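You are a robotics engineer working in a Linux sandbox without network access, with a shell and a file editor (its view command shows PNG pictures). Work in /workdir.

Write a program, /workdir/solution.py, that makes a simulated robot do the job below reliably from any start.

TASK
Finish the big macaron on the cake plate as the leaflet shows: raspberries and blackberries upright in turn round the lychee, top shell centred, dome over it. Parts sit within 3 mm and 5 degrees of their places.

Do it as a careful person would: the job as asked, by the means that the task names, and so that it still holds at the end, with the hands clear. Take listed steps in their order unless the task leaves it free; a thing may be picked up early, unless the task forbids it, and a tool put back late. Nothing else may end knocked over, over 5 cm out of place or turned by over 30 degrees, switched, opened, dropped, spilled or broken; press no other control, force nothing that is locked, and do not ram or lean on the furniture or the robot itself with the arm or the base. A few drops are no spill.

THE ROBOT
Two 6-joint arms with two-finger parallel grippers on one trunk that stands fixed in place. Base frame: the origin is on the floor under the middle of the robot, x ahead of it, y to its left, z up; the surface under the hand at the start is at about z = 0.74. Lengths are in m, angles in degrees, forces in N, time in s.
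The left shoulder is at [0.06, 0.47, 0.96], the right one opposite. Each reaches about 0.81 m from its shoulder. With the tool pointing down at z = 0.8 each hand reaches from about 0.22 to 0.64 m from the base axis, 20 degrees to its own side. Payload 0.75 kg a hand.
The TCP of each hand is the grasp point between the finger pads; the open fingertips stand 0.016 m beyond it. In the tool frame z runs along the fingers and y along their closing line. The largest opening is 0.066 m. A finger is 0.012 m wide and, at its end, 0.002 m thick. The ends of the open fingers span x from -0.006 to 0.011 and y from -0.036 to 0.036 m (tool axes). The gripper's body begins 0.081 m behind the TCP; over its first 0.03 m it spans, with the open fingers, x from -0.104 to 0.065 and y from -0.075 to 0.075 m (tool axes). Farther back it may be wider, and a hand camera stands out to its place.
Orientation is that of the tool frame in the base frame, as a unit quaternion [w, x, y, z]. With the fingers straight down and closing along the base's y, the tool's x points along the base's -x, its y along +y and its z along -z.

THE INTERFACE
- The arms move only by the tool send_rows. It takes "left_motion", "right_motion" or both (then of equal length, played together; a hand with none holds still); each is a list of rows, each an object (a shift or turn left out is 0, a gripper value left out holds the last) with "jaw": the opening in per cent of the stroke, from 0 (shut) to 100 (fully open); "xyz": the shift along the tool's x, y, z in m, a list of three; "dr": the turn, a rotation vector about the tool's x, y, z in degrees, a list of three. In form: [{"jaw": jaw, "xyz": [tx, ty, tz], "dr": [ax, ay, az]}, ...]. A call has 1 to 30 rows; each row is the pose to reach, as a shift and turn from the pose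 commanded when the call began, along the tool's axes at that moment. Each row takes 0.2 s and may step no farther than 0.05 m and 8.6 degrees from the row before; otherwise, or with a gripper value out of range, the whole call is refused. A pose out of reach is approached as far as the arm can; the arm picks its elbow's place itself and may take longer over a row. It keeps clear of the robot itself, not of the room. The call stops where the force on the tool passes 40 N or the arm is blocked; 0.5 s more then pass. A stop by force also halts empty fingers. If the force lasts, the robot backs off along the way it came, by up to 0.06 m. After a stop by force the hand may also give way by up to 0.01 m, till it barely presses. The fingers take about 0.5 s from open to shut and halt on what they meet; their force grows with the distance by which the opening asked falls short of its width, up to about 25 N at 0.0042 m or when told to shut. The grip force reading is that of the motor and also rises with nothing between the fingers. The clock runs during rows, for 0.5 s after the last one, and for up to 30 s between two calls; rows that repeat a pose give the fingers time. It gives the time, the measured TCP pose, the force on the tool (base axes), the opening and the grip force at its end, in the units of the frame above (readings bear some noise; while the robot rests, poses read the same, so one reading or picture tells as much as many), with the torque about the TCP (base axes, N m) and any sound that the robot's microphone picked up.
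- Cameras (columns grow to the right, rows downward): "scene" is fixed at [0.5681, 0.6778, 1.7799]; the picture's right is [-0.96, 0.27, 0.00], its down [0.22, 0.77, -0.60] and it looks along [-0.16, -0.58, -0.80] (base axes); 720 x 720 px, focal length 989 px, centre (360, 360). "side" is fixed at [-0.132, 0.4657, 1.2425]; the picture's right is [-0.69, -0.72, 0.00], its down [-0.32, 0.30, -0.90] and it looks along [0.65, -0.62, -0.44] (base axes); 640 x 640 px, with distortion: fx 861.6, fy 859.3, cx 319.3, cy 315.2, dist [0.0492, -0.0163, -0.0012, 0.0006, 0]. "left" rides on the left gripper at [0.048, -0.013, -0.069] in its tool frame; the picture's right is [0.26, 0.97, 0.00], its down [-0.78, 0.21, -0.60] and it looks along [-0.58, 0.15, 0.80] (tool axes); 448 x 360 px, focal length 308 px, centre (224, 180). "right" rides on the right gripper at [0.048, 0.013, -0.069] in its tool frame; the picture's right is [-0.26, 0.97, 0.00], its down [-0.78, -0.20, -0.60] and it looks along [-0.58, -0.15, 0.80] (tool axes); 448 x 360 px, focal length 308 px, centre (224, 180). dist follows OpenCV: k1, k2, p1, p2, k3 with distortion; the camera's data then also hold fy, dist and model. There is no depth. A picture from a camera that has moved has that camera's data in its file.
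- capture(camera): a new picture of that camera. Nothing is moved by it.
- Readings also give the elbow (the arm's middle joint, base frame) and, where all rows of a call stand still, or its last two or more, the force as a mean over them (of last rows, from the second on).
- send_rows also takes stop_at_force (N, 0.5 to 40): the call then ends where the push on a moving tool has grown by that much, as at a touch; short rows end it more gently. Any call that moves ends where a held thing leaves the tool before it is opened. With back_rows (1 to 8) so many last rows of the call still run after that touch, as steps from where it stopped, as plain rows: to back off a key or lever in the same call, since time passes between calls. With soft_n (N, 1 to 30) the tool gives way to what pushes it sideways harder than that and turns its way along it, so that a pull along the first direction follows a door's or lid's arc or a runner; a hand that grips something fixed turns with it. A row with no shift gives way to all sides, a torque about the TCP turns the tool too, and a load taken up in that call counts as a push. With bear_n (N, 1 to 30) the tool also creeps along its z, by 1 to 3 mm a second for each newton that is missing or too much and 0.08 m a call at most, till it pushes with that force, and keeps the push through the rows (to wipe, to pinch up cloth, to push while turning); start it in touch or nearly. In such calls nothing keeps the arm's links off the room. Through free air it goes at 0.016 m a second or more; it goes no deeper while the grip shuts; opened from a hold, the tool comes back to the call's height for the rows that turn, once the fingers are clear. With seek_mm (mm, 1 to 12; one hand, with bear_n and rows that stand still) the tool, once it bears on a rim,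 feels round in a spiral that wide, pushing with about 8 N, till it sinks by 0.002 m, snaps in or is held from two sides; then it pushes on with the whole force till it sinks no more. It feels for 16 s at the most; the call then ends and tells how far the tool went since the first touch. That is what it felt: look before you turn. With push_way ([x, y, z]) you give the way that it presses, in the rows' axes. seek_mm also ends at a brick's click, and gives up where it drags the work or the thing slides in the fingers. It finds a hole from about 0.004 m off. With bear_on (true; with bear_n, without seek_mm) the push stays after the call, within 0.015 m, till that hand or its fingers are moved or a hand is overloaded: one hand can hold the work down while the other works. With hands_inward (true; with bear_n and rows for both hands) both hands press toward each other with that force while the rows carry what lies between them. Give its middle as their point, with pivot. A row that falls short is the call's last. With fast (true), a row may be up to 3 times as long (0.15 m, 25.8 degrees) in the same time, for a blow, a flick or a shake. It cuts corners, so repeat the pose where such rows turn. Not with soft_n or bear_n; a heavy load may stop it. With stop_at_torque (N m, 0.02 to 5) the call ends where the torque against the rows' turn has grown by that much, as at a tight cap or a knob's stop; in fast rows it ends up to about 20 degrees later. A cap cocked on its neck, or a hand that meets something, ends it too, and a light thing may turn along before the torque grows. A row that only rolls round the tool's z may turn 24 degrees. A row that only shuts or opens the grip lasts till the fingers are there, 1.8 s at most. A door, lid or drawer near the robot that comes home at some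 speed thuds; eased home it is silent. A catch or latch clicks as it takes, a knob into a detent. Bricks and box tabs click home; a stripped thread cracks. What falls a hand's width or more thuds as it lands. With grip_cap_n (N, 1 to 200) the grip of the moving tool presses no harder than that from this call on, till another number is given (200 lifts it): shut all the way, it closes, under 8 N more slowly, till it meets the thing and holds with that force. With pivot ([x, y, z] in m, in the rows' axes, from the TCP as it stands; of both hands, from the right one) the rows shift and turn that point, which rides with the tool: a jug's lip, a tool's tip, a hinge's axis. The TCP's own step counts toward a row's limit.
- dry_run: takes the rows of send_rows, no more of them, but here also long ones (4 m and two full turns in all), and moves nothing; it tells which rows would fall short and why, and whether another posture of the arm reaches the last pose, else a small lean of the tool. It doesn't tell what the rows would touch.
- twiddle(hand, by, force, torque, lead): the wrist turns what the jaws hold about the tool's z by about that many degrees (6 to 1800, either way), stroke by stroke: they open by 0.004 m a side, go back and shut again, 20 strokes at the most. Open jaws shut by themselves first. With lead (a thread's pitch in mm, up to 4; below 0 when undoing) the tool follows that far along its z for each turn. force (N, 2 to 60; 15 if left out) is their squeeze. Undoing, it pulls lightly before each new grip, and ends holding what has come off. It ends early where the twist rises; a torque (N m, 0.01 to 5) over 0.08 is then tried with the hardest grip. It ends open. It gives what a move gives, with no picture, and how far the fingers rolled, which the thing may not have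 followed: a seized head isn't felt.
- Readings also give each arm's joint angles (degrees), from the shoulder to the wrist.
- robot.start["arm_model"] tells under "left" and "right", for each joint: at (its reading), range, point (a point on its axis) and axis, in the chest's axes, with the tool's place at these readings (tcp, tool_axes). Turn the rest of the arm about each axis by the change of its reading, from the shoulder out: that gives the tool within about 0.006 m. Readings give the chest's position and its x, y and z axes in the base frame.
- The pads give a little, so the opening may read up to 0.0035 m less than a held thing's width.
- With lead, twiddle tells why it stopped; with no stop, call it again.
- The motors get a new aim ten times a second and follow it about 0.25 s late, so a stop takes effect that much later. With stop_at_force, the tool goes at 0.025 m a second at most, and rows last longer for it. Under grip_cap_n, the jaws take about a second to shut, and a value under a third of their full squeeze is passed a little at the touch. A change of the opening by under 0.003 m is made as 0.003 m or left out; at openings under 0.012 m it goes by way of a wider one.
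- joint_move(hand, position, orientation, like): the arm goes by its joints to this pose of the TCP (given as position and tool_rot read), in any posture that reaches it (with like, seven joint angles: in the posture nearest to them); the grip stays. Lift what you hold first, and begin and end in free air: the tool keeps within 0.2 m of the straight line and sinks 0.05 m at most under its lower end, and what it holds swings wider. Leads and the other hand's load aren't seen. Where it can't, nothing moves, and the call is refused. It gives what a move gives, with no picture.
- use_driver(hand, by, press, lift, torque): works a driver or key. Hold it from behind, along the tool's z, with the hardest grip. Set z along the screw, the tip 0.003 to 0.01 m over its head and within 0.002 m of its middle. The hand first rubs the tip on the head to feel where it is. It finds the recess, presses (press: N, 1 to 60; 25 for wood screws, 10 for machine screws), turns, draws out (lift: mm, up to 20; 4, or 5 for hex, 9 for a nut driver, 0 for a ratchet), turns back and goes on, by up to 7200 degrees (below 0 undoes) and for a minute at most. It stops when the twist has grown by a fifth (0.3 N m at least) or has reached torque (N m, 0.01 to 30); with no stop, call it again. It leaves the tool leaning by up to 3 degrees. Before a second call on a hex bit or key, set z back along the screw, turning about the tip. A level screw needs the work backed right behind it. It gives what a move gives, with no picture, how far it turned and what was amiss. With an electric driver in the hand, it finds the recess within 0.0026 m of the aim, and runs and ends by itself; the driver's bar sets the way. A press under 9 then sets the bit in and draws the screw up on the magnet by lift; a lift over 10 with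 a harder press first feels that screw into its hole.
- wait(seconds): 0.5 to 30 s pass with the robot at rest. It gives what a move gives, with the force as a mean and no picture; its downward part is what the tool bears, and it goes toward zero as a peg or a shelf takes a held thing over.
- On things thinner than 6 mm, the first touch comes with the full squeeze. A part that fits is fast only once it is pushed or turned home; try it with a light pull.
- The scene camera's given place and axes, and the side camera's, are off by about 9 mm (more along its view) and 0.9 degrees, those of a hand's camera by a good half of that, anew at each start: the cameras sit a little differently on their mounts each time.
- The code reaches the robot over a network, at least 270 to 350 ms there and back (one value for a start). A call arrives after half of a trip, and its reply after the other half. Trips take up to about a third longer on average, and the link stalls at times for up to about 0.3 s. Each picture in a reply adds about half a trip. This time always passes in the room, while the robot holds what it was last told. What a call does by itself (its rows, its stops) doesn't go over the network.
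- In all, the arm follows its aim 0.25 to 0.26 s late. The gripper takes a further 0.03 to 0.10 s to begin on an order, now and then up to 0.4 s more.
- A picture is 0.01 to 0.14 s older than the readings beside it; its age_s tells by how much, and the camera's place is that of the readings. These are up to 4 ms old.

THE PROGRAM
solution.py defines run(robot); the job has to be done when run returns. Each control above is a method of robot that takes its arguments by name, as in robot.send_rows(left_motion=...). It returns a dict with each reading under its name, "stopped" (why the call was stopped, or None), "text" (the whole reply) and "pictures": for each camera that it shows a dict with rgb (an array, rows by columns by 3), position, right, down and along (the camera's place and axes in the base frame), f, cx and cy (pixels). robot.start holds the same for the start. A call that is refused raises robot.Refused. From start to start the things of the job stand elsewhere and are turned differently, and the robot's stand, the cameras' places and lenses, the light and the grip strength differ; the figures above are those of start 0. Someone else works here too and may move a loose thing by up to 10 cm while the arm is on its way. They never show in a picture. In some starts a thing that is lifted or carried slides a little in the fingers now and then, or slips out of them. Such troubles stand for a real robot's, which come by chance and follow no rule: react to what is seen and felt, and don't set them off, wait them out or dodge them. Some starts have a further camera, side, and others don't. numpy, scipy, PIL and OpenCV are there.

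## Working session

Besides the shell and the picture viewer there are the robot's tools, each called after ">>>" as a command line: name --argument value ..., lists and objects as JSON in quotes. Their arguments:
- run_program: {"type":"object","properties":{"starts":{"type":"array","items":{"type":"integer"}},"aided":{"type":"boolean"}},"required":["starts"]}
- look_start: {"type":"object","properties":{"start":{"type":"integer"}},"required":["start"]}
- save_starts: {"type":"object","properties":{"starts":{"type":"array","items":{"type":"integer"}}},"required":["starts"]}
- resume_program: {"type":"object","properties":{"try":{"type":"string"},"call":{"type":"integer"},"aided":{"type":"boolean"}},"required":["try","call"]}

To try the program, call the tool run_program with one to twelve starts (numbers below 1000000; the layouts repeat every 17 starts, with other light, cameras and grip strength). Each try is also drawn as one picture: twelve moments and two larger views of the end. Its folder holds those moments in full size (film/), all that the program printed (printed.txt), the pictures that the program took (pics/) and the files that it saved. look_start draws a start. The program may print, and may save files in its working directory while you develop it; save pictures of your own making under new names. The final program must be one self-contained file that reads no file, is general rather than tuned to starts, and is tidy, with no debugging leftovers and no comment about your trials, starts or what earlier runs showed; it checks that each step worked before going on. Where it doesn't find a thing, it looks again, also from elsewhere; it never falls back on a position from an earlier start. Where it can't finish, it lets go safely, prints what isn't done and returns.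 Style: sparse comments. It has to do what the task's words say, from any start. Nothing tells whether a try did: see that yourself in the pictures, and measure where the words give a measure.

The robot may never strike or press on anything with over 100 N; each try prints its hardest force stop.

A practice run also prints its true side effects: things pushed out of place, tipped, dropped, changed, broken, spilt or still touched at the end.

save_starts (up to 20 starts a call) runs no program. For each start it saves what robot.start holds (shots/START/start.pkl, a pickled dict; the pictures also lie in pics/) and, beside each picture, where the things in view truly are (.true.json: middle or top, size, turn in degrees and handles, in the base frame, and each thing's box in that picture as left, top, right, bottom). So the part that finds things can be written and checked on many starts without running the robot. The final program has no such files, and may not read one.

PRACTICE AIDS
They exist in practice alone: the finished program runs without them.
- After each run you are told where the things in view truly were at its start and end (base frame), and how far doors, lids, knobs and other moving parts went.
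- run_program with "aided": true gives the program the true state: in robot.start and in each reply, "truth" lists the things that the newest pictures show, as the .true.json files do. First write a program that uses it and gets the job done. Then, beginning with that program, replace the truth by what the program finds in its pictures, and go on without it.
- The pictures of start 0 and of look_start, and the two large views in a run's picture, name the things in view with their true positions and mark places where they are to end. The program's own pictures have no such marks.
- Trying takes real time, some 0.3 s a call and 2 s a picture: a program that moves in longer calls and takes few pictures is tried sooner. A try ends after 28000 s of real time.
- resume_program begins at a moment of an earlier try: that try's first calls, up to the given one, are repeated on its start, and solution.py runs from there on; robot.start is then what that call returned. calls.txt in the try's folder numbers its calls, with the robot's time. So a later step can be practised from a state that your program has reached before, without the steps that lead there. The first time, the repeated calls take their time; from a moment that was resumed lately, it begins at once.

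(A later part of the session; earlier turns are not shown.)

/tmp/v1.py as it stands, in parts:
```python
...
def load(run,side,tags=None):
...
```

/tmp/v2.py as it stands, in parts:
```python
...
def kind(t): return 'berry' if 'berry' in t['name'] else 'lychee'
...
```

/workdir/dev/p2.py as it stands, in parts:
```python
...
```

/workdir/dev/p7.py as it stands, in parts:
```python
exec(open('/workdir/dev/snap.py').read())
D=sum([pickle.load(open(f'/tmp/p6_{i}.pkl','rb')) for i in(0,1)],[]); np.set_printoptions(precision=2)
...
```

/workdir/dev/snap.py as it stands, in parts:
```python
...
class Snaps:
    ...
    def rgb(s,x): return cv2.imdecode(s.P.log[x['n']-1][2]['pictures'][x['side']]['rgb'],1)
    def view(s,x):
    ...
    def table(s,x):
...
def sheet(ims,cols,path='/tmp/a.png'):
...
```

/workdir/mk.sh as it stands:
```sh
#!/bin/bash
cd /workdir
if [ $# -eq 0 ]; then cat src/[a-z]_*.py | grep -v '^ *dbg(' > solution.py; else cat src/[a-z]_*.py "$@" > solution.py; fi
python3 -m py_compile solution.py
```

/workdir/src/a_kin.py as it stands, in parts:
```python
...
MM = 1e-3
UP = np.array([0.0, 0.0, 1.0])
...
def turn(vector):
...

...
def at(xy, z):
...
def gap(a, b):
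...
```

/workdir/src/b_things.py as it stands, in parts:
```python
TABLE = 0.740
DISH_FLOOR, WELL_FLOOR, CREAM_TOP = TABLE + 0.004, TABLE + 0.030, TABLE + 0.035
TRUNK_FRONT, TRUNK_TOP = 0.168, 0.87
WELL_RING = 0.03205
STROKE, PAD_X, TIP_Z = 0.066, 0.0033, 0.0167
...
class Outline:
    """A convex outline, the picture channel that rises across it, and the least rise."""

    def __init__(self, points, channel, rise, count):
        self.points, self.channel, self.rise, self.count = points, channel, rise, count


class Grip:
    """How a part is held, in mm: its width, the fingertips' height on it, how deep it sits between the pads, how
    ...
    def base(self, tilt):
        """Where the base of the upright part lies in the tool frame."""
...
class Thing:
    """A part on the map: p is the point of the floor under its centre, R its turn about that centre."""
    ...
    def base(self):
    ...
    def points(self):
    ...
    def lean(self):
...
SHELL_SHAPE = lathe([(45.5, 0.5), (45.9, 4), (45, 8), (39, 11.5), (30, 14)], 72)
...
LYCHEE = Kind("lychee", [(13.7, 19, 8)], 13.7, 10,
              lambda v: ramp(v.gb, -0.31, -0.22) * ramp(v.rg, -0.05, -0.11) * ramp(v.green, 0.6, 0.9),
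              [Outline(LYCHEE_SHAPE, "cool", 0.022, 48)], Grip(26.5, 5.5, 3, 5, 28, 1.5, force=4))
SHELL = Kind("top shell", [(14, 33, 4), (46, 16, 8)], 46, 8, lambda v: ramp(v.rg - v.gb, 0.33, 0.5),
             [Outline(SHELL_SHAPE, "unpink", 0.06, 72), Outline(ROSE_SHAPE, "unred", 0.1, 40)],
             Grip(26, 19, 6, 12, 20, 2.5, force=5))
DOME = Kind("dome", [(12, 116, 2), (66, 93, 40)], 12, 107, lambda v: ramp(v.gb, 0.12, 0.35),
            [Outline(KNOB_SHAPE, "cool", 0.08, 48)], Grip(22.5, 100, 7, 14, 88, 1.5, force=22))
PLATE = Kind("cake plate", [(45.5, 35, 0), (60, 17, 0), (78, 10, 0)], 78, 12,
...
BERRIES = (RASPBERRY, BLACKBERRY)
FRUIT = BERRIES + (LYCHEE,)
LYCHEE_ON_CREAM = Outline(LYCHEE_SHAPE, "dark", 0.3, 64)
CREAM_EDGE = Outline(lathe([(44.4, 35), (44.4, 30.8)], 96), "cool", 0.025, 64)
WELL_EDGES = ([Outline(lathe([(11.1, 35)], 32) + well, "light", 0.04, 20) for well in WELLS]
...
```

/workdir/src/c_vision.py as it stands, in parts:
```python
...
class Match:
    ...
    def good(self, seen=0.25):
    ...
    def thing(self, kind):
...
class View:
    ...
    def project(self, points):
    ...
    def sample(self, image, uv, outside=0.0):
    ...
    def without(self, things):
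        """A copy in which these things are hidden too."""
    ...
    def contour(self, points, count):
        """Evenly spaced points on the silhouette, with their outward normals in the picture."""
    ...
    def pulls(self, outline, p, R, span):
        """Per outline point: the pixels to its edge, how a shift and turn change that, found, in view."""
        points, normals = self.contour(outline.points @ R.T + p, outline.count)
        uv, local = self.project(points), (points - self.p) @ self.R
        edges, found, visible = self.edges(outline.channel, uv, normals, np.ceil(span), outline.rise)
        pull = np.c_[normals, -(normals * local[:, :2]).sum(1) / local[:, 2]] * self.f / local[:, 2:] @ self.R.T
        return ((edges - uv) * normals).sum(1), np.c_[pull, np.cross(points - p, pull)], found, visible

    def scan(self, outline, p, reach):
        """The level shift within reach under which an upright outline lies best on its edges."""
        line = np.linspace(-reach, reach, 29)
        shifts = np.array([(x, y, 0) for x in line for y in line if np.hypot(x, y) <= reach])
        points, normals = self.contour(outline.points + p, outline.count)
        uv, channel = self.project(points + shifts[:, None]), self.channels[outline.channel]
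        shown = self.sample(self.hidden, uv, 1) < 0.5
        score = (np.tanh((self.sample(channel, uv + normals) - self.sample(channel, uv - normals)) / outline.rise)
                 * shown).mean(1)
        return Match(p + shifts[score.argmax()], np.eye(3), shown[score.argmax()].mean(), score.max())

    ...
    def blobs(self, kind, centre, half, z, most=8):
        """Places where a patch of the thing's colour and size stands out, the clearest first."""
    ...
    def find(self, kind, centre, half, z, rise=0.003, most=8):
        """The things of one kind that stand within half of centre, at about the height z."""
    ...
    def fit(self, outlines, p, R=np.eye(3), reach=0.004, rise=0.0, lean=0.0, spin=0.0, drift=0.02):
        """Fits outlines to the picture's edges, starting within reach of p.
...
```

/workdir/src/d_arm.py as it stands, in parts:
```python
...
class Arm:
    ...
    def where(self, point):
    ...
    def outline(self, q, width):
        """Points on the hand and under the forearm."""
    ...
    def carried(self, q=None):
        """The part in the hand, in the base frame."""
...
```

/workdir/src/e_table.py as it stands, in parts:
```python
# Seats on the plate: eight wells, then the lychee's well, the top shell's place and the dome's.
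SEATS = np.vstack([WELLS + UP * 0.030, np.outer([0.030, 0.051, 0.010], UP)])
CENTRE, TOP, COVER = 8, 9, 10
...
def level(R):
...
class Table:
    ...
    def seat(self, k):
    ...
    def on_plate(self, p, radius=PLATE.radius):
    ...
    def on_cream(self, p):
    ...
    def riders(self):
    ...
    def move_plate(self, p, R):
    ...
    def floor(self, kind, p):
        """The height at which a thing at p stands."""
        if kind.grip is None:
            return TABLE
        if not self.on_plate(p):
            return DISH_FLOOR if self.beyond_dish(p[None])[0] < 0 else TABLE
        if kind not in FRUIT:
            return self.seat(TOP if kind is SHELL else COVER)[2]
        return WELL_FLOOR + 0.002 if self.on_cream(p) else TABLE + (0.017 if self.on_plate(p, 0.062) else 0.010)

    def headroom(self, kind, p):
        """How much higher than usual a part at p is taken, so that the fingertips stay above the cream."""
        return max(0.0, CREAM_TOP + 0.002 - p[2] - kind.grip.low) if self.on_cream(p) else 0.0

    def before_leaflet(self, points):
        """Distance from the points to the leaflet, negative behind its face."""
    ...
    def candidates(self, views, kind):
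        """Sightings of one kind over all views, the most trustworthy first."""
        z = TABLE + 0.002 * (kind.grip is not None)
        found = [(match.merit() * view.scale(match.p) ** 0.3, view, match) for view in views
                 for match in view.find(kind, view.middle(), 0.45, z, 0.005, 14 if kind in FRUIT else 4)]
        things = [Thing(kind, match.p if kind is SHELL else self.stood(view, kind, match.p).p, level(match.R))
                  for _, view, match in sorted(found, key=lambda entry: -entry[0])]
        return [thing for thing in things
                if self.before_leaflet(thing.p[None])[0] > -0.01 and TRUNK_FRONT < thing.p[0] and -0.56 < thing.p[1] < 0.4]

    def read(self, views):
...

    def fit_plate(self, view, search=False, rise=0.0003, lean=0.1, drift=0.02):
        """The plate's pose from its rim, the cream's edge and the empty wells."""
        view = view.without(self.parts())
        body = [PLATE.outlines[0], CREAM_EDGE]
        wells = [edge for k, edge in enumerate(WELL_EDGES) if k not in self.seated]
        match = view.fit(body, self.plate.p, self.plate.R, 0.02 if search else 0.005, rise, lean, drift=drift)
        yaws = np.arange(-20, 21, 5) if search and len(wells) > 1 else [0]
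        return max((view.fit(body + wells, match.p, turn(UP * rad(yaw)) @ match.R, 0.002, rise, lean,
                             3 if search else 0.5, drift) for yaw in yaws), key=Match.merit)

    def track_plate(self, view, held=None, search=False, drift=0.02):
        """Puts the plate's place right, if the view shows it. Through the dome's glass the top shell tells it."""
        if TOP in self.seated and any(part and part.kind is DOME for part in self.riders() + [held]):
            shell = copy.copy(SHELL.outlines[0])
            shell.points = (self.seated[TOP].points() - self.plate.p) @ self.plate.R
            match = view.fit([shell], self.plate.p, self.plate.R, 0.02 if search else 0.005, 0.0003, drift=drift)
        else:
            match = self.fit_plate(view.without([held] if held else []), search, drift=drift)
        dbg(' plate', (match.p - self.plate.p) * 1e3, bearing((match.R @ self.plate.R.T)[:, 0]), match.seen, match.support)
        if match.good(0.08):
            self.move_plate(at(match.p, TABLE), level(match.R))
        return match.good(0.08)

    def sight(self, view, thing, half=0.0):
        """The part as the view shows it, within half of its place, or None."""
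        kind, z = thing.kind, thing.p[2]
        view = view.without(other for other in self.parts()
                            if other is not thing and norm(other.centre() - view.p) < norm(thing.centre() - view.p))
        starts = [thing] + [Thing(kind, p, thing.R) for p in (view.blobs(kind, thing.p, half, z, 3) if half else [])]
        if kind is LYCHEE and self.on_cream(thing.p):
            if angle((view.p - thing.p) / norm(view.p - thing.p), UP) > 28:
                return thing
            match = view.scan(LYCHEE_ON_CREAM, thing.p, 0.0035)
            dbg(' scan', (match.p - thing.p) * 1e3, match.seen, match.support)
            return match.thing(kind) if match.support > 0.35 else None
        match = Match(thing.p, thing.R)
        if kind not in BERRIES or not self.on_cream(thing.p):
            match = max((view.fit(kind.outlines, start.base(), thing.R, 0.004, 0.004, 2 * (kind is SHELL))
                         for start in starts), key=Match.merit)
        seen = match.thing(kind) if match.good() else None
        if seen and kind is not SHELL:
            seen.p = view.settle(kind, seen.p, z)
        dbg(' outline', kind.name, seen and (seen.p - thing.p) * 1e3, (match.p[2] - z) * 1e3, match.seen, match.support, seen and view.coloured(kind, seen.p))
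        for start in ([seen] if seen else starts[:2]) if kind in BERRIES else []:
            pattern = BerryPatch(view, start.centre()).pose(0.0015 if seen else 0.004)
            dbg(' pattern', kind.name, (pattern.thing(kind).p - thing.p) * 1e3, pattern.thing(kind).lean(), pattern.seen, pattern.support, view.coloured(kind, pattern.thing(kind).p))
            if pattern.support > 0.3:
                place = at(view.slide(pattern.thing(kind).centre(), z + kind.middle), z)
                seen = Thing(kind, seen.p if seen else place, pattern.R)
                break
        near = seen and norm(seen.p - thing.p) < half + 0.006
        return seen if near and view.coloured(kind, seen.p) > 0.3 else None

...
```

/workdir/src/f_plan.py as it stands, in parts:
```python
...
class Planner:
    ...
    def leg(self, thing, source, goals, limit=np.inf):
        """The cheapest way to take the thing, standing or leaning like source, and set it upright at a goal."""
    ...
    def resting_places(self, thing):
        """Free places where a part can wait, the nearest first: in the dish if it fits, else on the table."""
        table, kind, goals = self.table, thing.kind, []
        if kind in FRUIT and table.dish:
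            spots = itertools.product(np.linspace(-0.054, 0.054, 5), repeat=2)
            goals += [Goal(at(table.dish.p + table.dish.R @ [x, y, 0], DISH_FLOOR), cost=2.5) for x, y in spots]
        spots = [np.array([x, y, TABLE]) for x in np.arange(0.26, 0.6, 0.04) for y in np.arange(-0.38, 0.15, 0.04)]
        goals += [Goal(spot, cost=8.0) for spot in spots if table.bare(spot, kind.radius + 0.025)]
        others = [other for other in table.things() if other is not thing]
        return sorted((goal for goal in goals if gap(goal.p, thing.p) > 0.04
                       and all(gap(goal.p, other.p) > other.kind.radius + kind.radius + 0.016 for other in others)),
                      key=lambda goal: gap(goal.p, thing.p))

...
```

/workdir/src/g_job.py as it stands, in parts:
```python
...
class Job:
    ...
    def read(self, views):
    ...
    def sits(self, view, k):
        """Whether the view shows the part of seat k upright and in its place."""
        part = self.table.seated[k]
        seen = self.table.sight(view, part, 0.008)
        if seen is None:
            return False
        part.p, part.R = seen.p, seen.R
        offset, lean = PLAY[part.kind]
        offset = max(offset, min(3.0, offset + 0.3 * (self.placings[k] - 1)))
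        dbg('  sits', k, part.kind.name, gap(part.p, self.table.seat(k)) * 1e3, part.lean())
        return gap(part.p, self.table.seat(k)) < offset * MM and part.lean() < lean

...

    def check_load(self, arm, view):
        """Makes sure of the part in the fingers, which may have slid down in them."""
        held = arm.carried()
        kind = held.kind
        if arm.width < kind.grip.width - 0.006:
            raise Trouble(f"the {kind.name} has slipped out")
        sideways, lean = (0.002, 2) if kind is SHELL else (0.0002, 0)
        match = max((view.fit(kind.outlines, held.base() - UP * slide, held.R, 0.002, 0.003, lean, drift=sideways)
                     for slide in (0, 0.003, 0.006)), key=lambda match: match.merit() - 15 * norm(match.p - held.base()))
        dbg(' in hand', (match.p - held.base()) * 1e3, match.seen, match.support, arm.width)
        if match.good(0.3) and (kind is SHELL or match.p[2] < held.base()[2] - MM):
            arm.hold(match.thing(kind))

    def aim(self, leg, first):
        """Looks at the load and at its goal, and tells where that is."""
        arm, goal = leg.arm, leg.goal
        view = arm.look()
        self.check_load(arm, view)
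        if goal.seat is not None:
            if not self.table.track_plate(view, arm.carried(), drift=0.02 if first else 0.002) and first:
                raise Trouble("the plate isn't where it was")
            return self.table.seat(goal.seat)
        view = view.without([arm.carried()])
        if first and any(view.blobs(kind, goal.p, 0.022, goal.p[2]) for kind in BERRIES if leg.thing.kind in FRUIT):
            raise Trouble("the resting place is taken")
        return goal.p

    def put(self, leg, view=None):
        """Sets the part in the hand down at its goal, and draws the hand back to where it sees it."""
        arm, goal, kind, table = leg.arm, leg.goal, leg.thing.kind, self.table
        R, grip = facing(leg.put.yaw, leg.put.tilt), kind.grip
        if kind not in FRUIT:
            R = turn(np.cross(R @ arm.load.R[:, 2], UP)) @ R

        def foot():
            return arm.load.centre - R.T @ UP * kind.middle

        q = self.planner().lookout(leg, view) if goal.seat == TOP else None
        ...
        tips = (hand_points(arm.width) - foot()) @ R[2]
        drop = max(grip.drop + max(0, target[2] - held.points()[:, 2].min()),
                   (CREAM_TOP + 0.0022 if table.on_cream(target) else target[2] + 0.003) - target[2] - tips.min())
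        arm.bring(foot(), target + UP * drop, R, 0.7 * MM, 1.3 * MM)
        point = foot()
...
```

View /tmp/a.png

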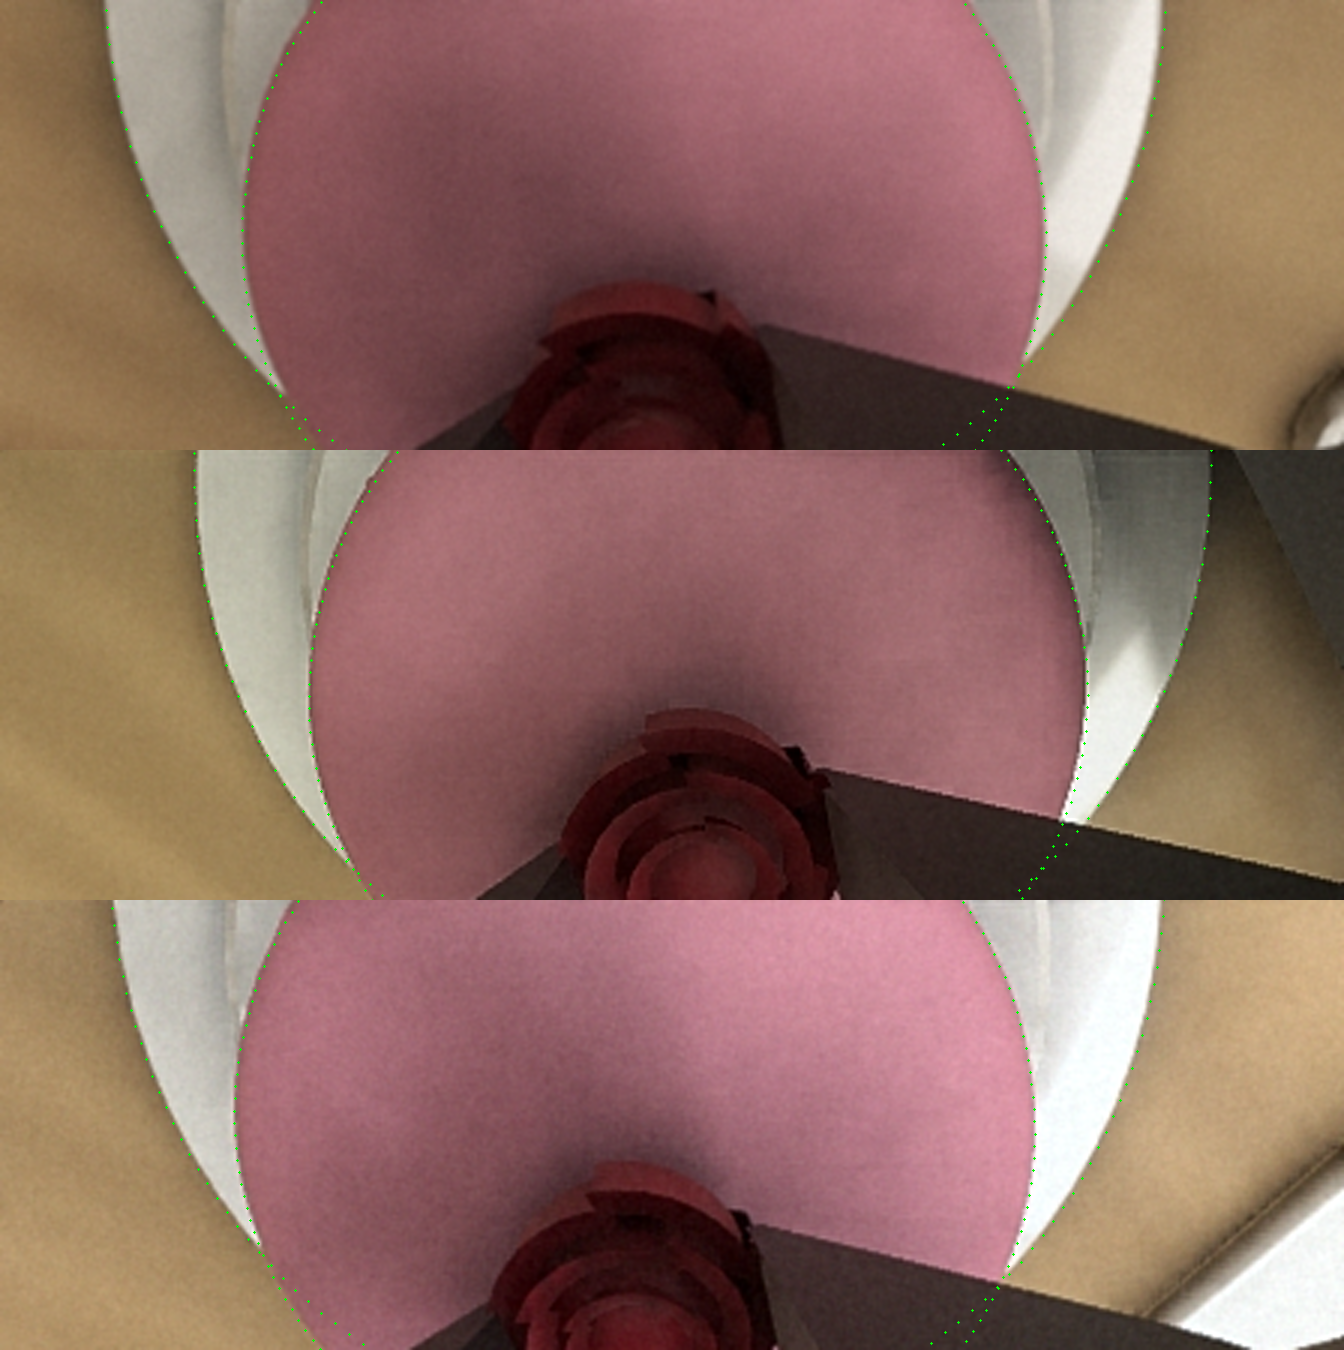

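```bash
cd /workdir && grep -h "plan" runs/015_start23/dbg.txt | cut -c1-170 | sed 's/  */ /g'; echo; grep -h -B1 "sits 8" runs/01[45]_*/dbg.txt | grep -E "scan" | awk '{printf "%s/%s ", $(NF-1), substr($NF,1,4)}'; echo; grep -h "sits 8" runs/01[45]_*/dbg.txt | awk '{printf "%s ", $(NF-1)}'; echo; grep -h -E "sits (9|10)" runs/01[45]_*/dbg.txt | awk '{printf "%s:%s/%s ", $4,$(NF-1),$NF}'; echo; grep -E "^\[[0-9]+ [0-9]+s\]  plate" runs/01[45]_*/dbg.txt | awk '$NF<0.62' | cut -c6-150 | sed 's/  */ /g'; grep -h "sits [0-7]" runs/015_*/dbg.txt | awk '$(NF-1)>3 || $NF>5' | wc -l;  grep -h "sits [0-7]" runs/015_*/dbg.txt | wc -l; grep -h "plan" runs/015_*/dbg.txt | grep -c "0.74\]"
```

```text
[70 188s] plan 7.066 right raspberry [0.4575 0.118 0.744 ] 0 pick [ 1.193 55.946 38. 0.018] put [ 0.877 61.362 38. 0.007] seat 1 [ 0.5774 -0.075 0.77 ]
[91 232s] plan 8.363 left raspberry [0.5158 0.2157 0.744 ] 0 pick [ 1.522 6.855 38. 0.018] put [ 1.845 -48.98 38. 0.007] seat 3 [ 0.5309 -0.0714 0.77 ]
[112 279s] plan 9.218 left raspberry [0.4613 0.1688 0.744 ] 0 pick [ 0.609 -36.878 0. 0.018] put [ 0.609 -61.922 0. 0.007] seat None [0.3 0.02 0.74]
[129 315s] plan 1.396 right raspberry [0.2999 0.0188 0.7404] 0 pick [ 0.394 63.86 6. 0.018] put [ 0.878 37.51 6. 0.007] seat 5 [ 0.5263 -0.1121 0.77 ]
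[149 357s] plan 3.718 left raspberry [0.4651 0.2195 0.744 ] 0 pick [ 0.609 -31.718 0. 0.018] put [ 0.609 -41.548 0. 0.007] seat None [0.4577 0.1174 0.744 
[167 396s] plan 7.088 right raspberry [0.4583 0.1177 0.7443] 0 pick [ 1.051 55.876 38. 0.018] put [ 1.04 58.315 38. 0.007] seat 7 [ 0.5699 -0.122 0.77 ]
[188 448s] plan 3.862 left blackberry [0.5666 0.2119 0.744 ] 0 pick [ 0.626 -26.986 6. 0.018] put [ 0.611 -41.548 6. 0.007] seat None [0.4577 0.1174 0.744
[208 507s] plan 7.32 right blackberry [0.4574 0.1175 0.7436] 0 pick [ 1.406 55.931 38. 0.018] put [ 0.918 59.305 38. 0.007] seat 0 [ 0.5827 -0.1 0.77 ]
[230 564s] plan 3.877 left blackberry [0.5083 0.1143 0.744 ] 0 pick [ 0.641 -38.421 6. 0.018] put [ 0.611 -41.548 6. 0.007] seat None [0.4577 0.1174 0.744
[248 613s] plan 7.187 right blackberry [0.457 0.1183 0.7441] 0 pick [ 1.158 49.988 38. 0.018] put [ 1.032 15.242 38. 0.007] seat 2 [ 0.5547 -0.066 0.77 ]
[266 658s] plan 9.552 left blackberry [0.5628 0.1612 0.744 ] 0 pick [ 0.816 -31.548 6. 0.018] put [ 0.611 -58.103 6. 0.007] seat None [0.34 0.02 0.74]
[285 705s] plan 1.894 right blackberry [0.3402 0.0208 0.74 ] 0 pick [ 0.589 60.285 12. 0.018] put [ 0.806 11.105 12. 0.007] seat 6 [ 0.5458 -0.1286 0.77 ]
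[305 750s] plan 9.984 left blackberry [0.5592 0.1105 0.744 ] 0 pick [ 0.868 -35.756 12. 0.018] put [ 0.618 -56.848 12. 0.007] seat None [ 0.38 -0.02 0.74]
[323 791s] plan 2.133 right blackberry [ 0.3797 -0.0198 0.7398] 0 pick [ 0.718 54.624 6. 0.018] put [ 1.29 63.475 6. 0.007] seat 4 [ 0.5181 -0.0928 0.77 ]
[342 834s] plan 8.58 left lychee [0.512 0.1651 0.744 ] 0 pick [ 0.296 -33.99 0. 0.018] put [ 0.284 -58.103 0. 0.005] seat None [0.34 0.02 0.74]

1/0.76 1/0.75 1/0.66 1/0.67 1/0.55 1/0.65 1/0.60 1/0.70 1/0.72 1/0.64 1/0.63 1/0.56 1/0.65 
0.9068 0.9068 0.5602 0.4127 0.6181 0.279 0.2146 0.3368 0.584 0.5617 1.634 0.3532 1.094 
9:0.8334/0.6869 10:0.287/0 9:1.961/0.9606 10:0.3617/0 9:0.8614/0.5378 10:1.203/0 9:0.6702/0.4579 10:0.9285/0 9:1.931/0.617 10:0.5711/0 9:0.624/0.2339 10:0.7703/0 9:1.202/0.3817 10:0.7764/0 9:1.85/0.7272 10:1.505/0 9:1.379/0.8715 10:0.483/0 9:1.291/0.5102 10:1.586/0 9:2.416/0.6141 9:2.361/0.4331 9:2.407/0.7081 9:0.7205/0.6433 10:0.7334/0 9:1.628/0.5022 10:0.2506/0 
015_start18/dbg.txt:[280 628s] plate [-1.2094 -1.0463 0.0674] 3.92e-10 0.5556 0.6
015_start19/dbg.txt:[141 347s] plate [ 0.5874 -1.6235 1.3771] -0.2834 0.3442 0.4906
015_start19/dbg.txt:[363 821s] plate [-0.8378 -0.4772 0.088 ] 1.81e-10 0.4444 0.5625
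015_start29/dbg.txt:[273 642s] plate [0. 0. 0.] -2.062e-17 0 0
015_start29/dbg.txt:[321 761s] plate [-1.3257 -0.457 -0.5325] -2.846e-10 0.4861 0.5714
015_start30/dbg.txt:[297 669s] plate [0.6638 0.0294 0.3322] -1.908e-10 0.5278 0.5263
3
390
4
```

```bash
cd /workdir && python3 - <<'E'
import re
def edit(f,*pairs):
    s=open(f).read()
    for a,b in pairs:
        assert s.count(a)==1,(f,a,s.count(a)); s=s.replace(a,b)
    open(f,'w').write(s)
s=open('src/b_things.py').read()
s=re.sub(r'"(green|cool|unpink|unred|warm|dark|light)", ([\d.]+), (\d+)\)',r'\3, \1=\2)',s)
open('src/b_things.py','w').write(s)
edit('src/b_things.py',('''    """A convex outline, the picture channel that rises across it, and the least rise."""

    def __init__(self, points, channel, rise, count):
        self.points, self.channel, self.rise, self.count = points, channel, rise, count
''','''    """A convex outline, sampled at count points, with the picture channels that may rise across it and by how much."""

    def __init__(self, points, count, **rises):
        self.points, self.count, self.rises = points, count, rises
'''),('48, cool=0.022)','48, cool=0.022, warm=0.1)'),('Grip(26, 19, 6, 12, 20, 2.5','Grip(26, 19, 6, 12, 20, 3'),('14, 88, 1.5','14, 88, 2.2'),
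('DISH_FLOOR, WELL_FLOOR, CREAM_TOP = TABLE + 0.004, TABLE + 0.030, TABLE + 0.035','DISH_FLOOR = TABLE + 0.004'),('WELL_RING = 0.03205','WELL_RING, WELL_FLOOR, CREAM_TOP = 0.03205, 0.030, 0.035'),
('CREAM_EDGE =','SHELL_UNDER_GLASS = Outline(SHELL_SHAPE, 72, unpink=0.03)\nCREAM_EDGE ='))
edit('src/c_vision.py',('''        edges, found, visible = self.edges(outline.channel, uv, normals, np.ceil(span), outline.rise)
''','''        edges, found = uv, False
        for channel, rise in outline.rises.items():
            others, more, visible = self.edges(channel, uv, normals, np.ceil(span), rise)
            edges, found = np.where(more[:, None], others, edges), found | more
'''),('''        uv, channel = self.project(points + shifts[:, None]), self.channels[outline.channel]
        shown = self.sample(self.hidden, uv, 1) < 0.5
        score = (np.tanh((self.sample(channel, uv + normals) - self.sample(channel, uv - normals)) / outline.rise)
                 * shown).mean(1)
''','''        uv, ((channel, rise),) = self.project(points + shifts[:, None]), outline.rises.items()
        inner, outer = (self.sample(self.channels[channel], uv + way * normals) for way in (-1, 1))
        shown = self.sample(self.hidden, uv, 1) < 0.5
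        score = (np.tanh((outer - inner) / rise) * shown).mean(1)
'''))
edit('src/e_table.py',('UP * 0.030, np.outer([0.030,','UP * WELL_FLOOR, np.outer([WELL_FLOOR,'),
('''        return WELL_FLOOR + 0.002 if self.on_cream(p) else TABLE + (0.017 if self.on_plate(p, 0.062) else 0.010)
''','''        return self.plate.p[2] + (WELL_FLOOR + 0.002 if self.on_cream(p) else 0.017 if self.on_plate(p, 0.062) else 0.010)

    def lowest(self, p):
        """How far above p the fingertips have to stay."""
        return 0.003 + (self.plate.p[2] + CREAM_TOP - p[2] if self.on_cream(p) else 0)
'''),('''        return max(0.0, CREAM_TOP + 0.002 - p[2] - kind.grip.low) if self.on_cream(p) else 0.0
''','''        return max(0.0, self.lowest(p) - kind.grip.low)
'''),('''        return [thing for thing in things
                if self.before_leaflet(thing.p[None])[0] > -0.01 and TRUNK_FRONT < thing.p[0] and -0.56 < thing.p[1] < 0.4]
''','''        return [thing for thing in things if self.before_leaflet(thing.p[None])[0] > -0.01
                and TRUNK_FRONT < thing.p[0] < 0.79 and -0.56 < thing.p[1] < 0.4]
'''),('search=False, rise=0.0003, lean=0.1','search=False, rise=0.0015, lean=0.1'),
('''            shell = copy.copy(SHELL.outlines[0])
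            shell.points = (self.seated[TOP].points() - self.plate.p) @ self.plate.R
            match = view.fit([shell], self.plate.p, self.plate.R, 0.02 if search else 0.005, 0.0003, drift=drift)
        else:
            match = self.fit_plate(view.without([held] if held else []), search, drift=drift)
''','''            shell = Outline((self.seated[TOP].points() - self.plate.p) @ self.plate.R, 72, unpink=0.03)
            match = view.fit([shell], self.plate.p, self.plate.R, 0.02 if search else 0.005, 0.0005, drift=drift)
        else:
            match = self.fit_plate(view.without([held] if held else []), search, min(drift, 0.0015), drift=drift)
'''),('''        if match.good(0.08):
            self.move_plate(at(match.p, TABLE), level(match.R))
        return match.good(0.08)
''','''        if match.good(0.08) and abs(match.p[2] - TABLE) < 0.008:
            self.move_plate(match.p, level(match.R))
            return True
        return None if match.seen < 0.15 or match.support > 0.35 else False
'''),('''        """Puts the plate's place right, if the view shows it. Through the dome's glass the top shell tells it."""''',
'''        """Puts the plate's place right: True if that worked, False if it is gone, None if the view can't tell.

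        Through the dome's glass the top shell tells the place.
        """'''),('match.support > 0.35 else None','match.support > 0.42 else None'),
('0.004, 0.004, 2 * (kind is SHELL))','0.004, 0.004, lean)'),('''            match = max((view.fit(kind.outlines, start.base()''','''            lean = 2 * (thing is self.seated.get(TOP))
            match = max((view.fit(kind.outlines, start.base()'''),
('''        things = [Thing(kind, match.p if''','''        things = [Thing(kind, match.p if'''))
s=open('src/b_things.py').read(); s=s.replace('SHELL_UNDER_GLASS = Outline(SHELL_SHAPE, 72, unpink=0.03)\n',''); open('src/b_things.py','w').write(s)
edit('src/f_plan.py',('cost=8.0','cost=12.0'))
edit('src/g_job.py',('''    def check_load(self, arm, view):
        """Makes sure of the part in the fingers, which may have slid down in them."""''','''    def check_load(self, arm, view, clear):
        """Measures the part in the fingers; against a cluttered ground only whether it has slid down in them."""'''),
('''        sideways, lean = (0.002, 2) if kind is SHELL else (0.0002, 0)
        match = max((view.fit(kind.outlines, held.base() - UP * slide, held.R, 0.002, 0.003, lean, drift=sideways)
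''','''        sideways = 0.0006 if clear else 0.0002
        match = max((view.fit(kind.outlines, held.base() - UP * slide, held.R, 0.002, 0.003, drift=sideways)
'''),('(kind is SHELL or match.p[2] < held.base()[2] - MM)','(clear or match.p[2] < held.base()[2] - 1.5 * MM)'),
('self.check_load(arm, view)','self.check_load(arm, view, first)'),
('''            if not self.table.track_plate(view, arm.carried(), drift=0.02 if first else 0.002) and first:
''','''            tracked = self.table.track_plate(view, arm.carried(), drift=0.02 if first else 0.001)
            if tracked is False or first and not tracked:
'''),('''        if first and any(view.blobs(kind, goal.p, 0.022, goal.p[2]) for kind in BERRIES if leg.thing.kind in FRUIT):
''','''        if first and any(gap(match.p, goal.p) < 0.022 for kind in FRUIT for match in view.find(kind, goal.p, 0.03, goal.p[2])):
'''),('''        if kind not in FRUIT:
            R = turn(np.cross(R @ arm.load.R[:, 2], UP)) @ R
''',''),('''        drop = max(grip.drop + max(0, target[2] - held.points()[:, 2].min()),
                   (CREAM_TOP + 0.0022 if table.on_cream(target) else target[2] + 0.003) - target[2] - tips.min())
''','''        drop = max(grip.drop + max(0, target[2] - held.points()[:, 2].min()), table.lowest(target) - tips.min())
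'''),
('''        part.p, part.R = seen.p, seen.R
        offset, lean''','''        part.p, part.R = seen.p, seen.R if part.kind in BERRIES else part.R
        offset, lean'''),('gap(part.p, self.table.seat(k)) * 1e3, part.lean())','gap(part.p, self.table.seat(k)) * 1e3, seen.lean())'),('< offset * MM and part.lean() < lean','< offset * MM and seen.lean() < lean'))
E
grep -n "Outline(" src/*.py | cut -c1-170; grep -n "WELL_FLOOR\|CREAM_TOP" src/*.py | cut -c1-140; sed -i 's/WELL_FLOOR/0.77/g' dev/p1.py dev/p2.py
cat > /tmp/t.py <<'E'
exec(open('/workdir/dev/snap.py').read())
S=Snaps('015_start23')
for n in (356,359,361,368):
    x=S.by[n]; v=S.view(x); T=S.table(x)
    if x['load']:
        th=S.arms[x['side']].carried(); m=v.fit(LYCHEE.outlines,th.base(),th.R,.002,.003,drift=.0006); print(n,(m.p-th.base())*1e3,m.seen,m.support)
    else: print(n,T.sight(v,[t for t in T.loose if t.kind is LYCHEE][0],.015))
V=[S.view(x) for x in S.snaps if 368<x['n']<386]; T=S.table(S.by[368]); print([t.p for t in T.candidates(V,LYCHEE)])
for run,n in (('015_start18',280),('015_start19',363),('015_start29',321),('015_start30',297),('015_start19',141)):
    S=Snaps(run); x=S.by[n]; v=S.view(x); T=S.table(x); T.track_plate(v,S.arms[x['side']].carried())
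S=Snaps('015_start25')
for n in (137,279,324):
    x=S.by[n]; v=S.view(x); v=v.without([S.arms[x['side']].carried()]); g=np.array([.4155,.0015,.744]); print([(k.name,m.p) for k in FRUIT for m in v.find(k,g,.03,g[2])])
E
python3 /tmp/t.py
```

```text
src/b_things.py:82:                 [Outline(BERRY_SHAPE, 48, green=0.13)], BERRY_GRIP)
src/b_things.py:85:                  [Outline(BERRY_SHAPE, 48, green=0.13)], BERRY_GRIP)
src/b_things.py:88:              [Outline(LYCHEE_SHAPE, 48, cool=0.022, warm=0.1)], Grip(26.5, 5.5, 3, 5, 28, 1.5, force=4))
src/b_things.py:90:             [Outline(SHELL_SHAPE, 72, unpink=0.06), Outline(ROSE_SHAPE, 40, unred=0.1)],
src/b_things.py:93:            [Outline(KNOB_SHAPE, 48, cool=0.08)], Grip(22.5, 100, 7, 14, 88, 2.2, force=22))
src/b_things.py:96:             [Outline(lathe([(78.05, 10.2), (77.9, 5.1)], 120), 96, warm=0.06)])
src/b_things.py:97:DISH = Kind("fruit dish", [(85, 4, 0)], 90, 5, PLATE.colour, [Outline(DISH_SHAPE, 96, warm=0.06)],
src/b_things.py:101:LYCHEE_ON_CREAM = Outline(LYCHEE_SHAPE, 64, dark=0.3)
src/b_things.py:102:CREAM_EDGE = Outline(lathe([(44.4, 35), (44.4, 30.8)], 96), 64, cool=0.025)
src/b_things.py:103:WELL_EDGES = ([Outline(lathe([(11.1, 35)], 32) + well, 20, light=0.04) for well in WELLS]
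src/b_things.py:104:              + [Outline(lathe([(15.7, 35)], 32), 28, light=0.04)])
src/e_table.py:181:            shell = Outline((self.seated[TOP].points() - self.plate.p) @ self.plate.R, 72, unpink=0.03)
src/b_things.py:4:WELL_RING, WELL_FLOOR, CREAM_TOP = 0.03205, 0.030, 0.035
src/e_table.py:2:SEATS = np.vstack([WELLS + UP * WELL_FLOOR, np.outer([WELL_FLOOR, 0.051, 0.010], UP)])
src/e_table.py:66:        return self.plate.p[2] + (WELL_FLOOR + 0.002 if self.on_cream(p) else 0.017 if self.on_plate(p, 0.062) else 0.010)
src/e_table.py:70:        return 0.003 + (self.plate.p[2] + CREAM_TOP - p[2] if self.on_cream(p) else 0)
 outline lychee [ 1.2954  0.1105 -0.6792] -1.369 0.7708 0.7838 0.972
356 <__main__.Thing object at 0x7f55e895f380>
359 [-0.8681  1.0997  2.5553] 0.75 0.8888888888888888
361 [-0.8596  1.1038  2.517 ] 0.75 0.9166666666666666
 outline lychee [-0.407   0.2716  1.1314] 3.043 1 1 0.9988
368 <__main__.Thing object at 0x7f55e8a9b650>
[array([0.3386, 0.019 , 0.74  ]), array([0.3402, 0.0173, 0.74  ]), array([0.3398, 0.0206, 0.74  ])]
 plate [-1.2488 -1.0336  0.1795] 3.891e-10 0.5556 0.75
 plate [-0.9221 -0.5149  0.1499] 2.641e-10 0.4444 0.5625
 plate [ 0.154   0.1295 -2.0804] -4.592e-10 0.5 0.8611
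 plate [ 0.5276 -0.0111  0.5105] -1.058e-10 0.5278 0.6316
 plate [-0.255   0.3338  3.0981] -0.007852 0.3409 0.6952
[]
[]
[]
```

```bash
cd /workdir && cat > /tmp/t.py <<'E'
exec(open('/workdir/dev/snap.py').read())
ims=[]
for run,n in (('015_start18',280),('015_start19',363),('015_start29',321),('015_start30',297)):
    S=Snaps(run); x=S.by[n]; v=S.view(x); T=S.table(x); T.track_plate(v,S.arms[x['side']].carried())
    o=Outline(T.seated[9].points(),72,unpink=.03); pts,nr=v.contour(o.points,72); uv=v.project(pts); e,f,vis=v.edges('unpink',uv,nr,3,.03)
    im=cv2.resize(S.rgb(x),None,fx=3,fy=3,interpolation=cv2.INTER_CUBIC)
    for u,w,ff,vv in zip(uv,e,f,vis):
        if vv: cv2.circle(im,tuple(np.int32((u+.5)*3)),1,(0,255,0),-1); ff and cv2.circle(im,tuple(np.int32((w+.5)*3)),1,(0,0,255),-1)
    c=np.int32(uv.mean(0)*3); y0=max(0,c[1]-240); ims.append(im[y0:y0+480,c[0]-320:c[0]+320]); print(x['tag'],S.snaps[S.snaps.index(x)-1]['tag'])
sheet(ims,2)
E
sed -i 's/S.snaps\[S.snaps.index(x)-1\]\[.tag.\]/[s["tag"] for s in S.snaps if s["n"]<n][-1]/' /tmp/t.py; python3 /tmp/t.py
```

```text
 plate [-1.2488 -1.0336  0.1795] 3.891e-10 0.5556 0.75
aim aim
 plate [-0.9221 -0.5149  0.1499] 2.641e-10 0.4444 0.5625
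aim aim
 plate [ 0.154   0.1295 -2.0804] -4.592e-10 0.5 0.8611
aim aim
 plate [ 0.5276 -0.0111  0.5105] -1.058e-10 0.5278 0.6316
aim aim
```

View /tmp/a.png

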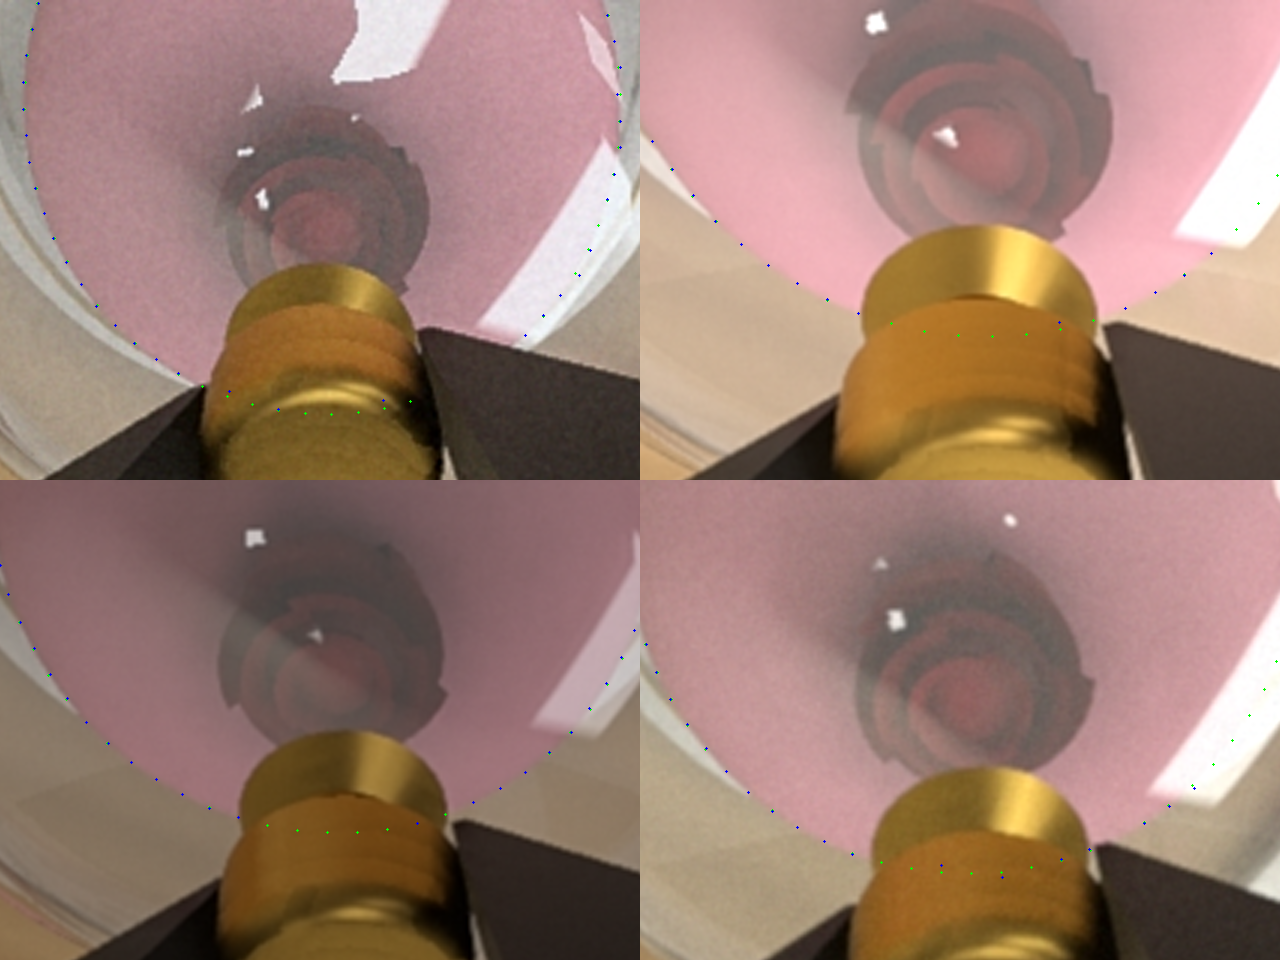

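```bash
cd /workdir && cat > dev/edit.py <<'E'
def edit(f,*pairs):
    f='/workdir/src/'+f; s=open(f).read()
    for a,b in pairs:
        assert s.count(a)==1,(f,a,s.count(a)); s=s.replace(a,b)
    open(f,'w').write(s)
E
python3 - <<'E'
exec(open('/workdir/dev/edit.py').read())
edit('e_table.py',('''        if TOP in self.seated and any(part and part.kind is DOME for part in self.riders() + [held]):
''','''        view = view.without([held] if held else [])
        domes = [part for part in self.riders() + [held] if part and part.kind is DOME]
        if domes and TOP in self.seated:
'''),('match = view.fit([shell], self.plate.p, self.plate.R, 0.02 if search else 0.005, 0.0005, drift=drift)','''match = view.without(domes).fit([shell], self.plate.p, self.plate.R, 0.02 if search else 0.005, 0.0005,
                                            drift=drift)'''),('self.fit_plate(view.without([held] if held else []), search','self.fit_plate(view, search'))
edit('g_job.py',('self.check_load(arm, view, first)','self.check_load(arm, view, first and leg.thing.kind is not LYCHEE)'))
E
python3 /tmp/t.py | grep plate; ./mk.sh dev/dbg.py
```

```text
 plate [-1.2173 -0.9983  0.2458] 4.039e-10 0.4306 0.9355
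 plate [-0.9187 -0.5043  0.161 ] 2.037e-10 0.3333 0.7083
 plate [ 0.1097  0.1043 -2.068 ] -3.77e-10 0.3889 1
 plate [0.5611 0.022  0.5306] -1.8e-10 0.4167 0.7333
```

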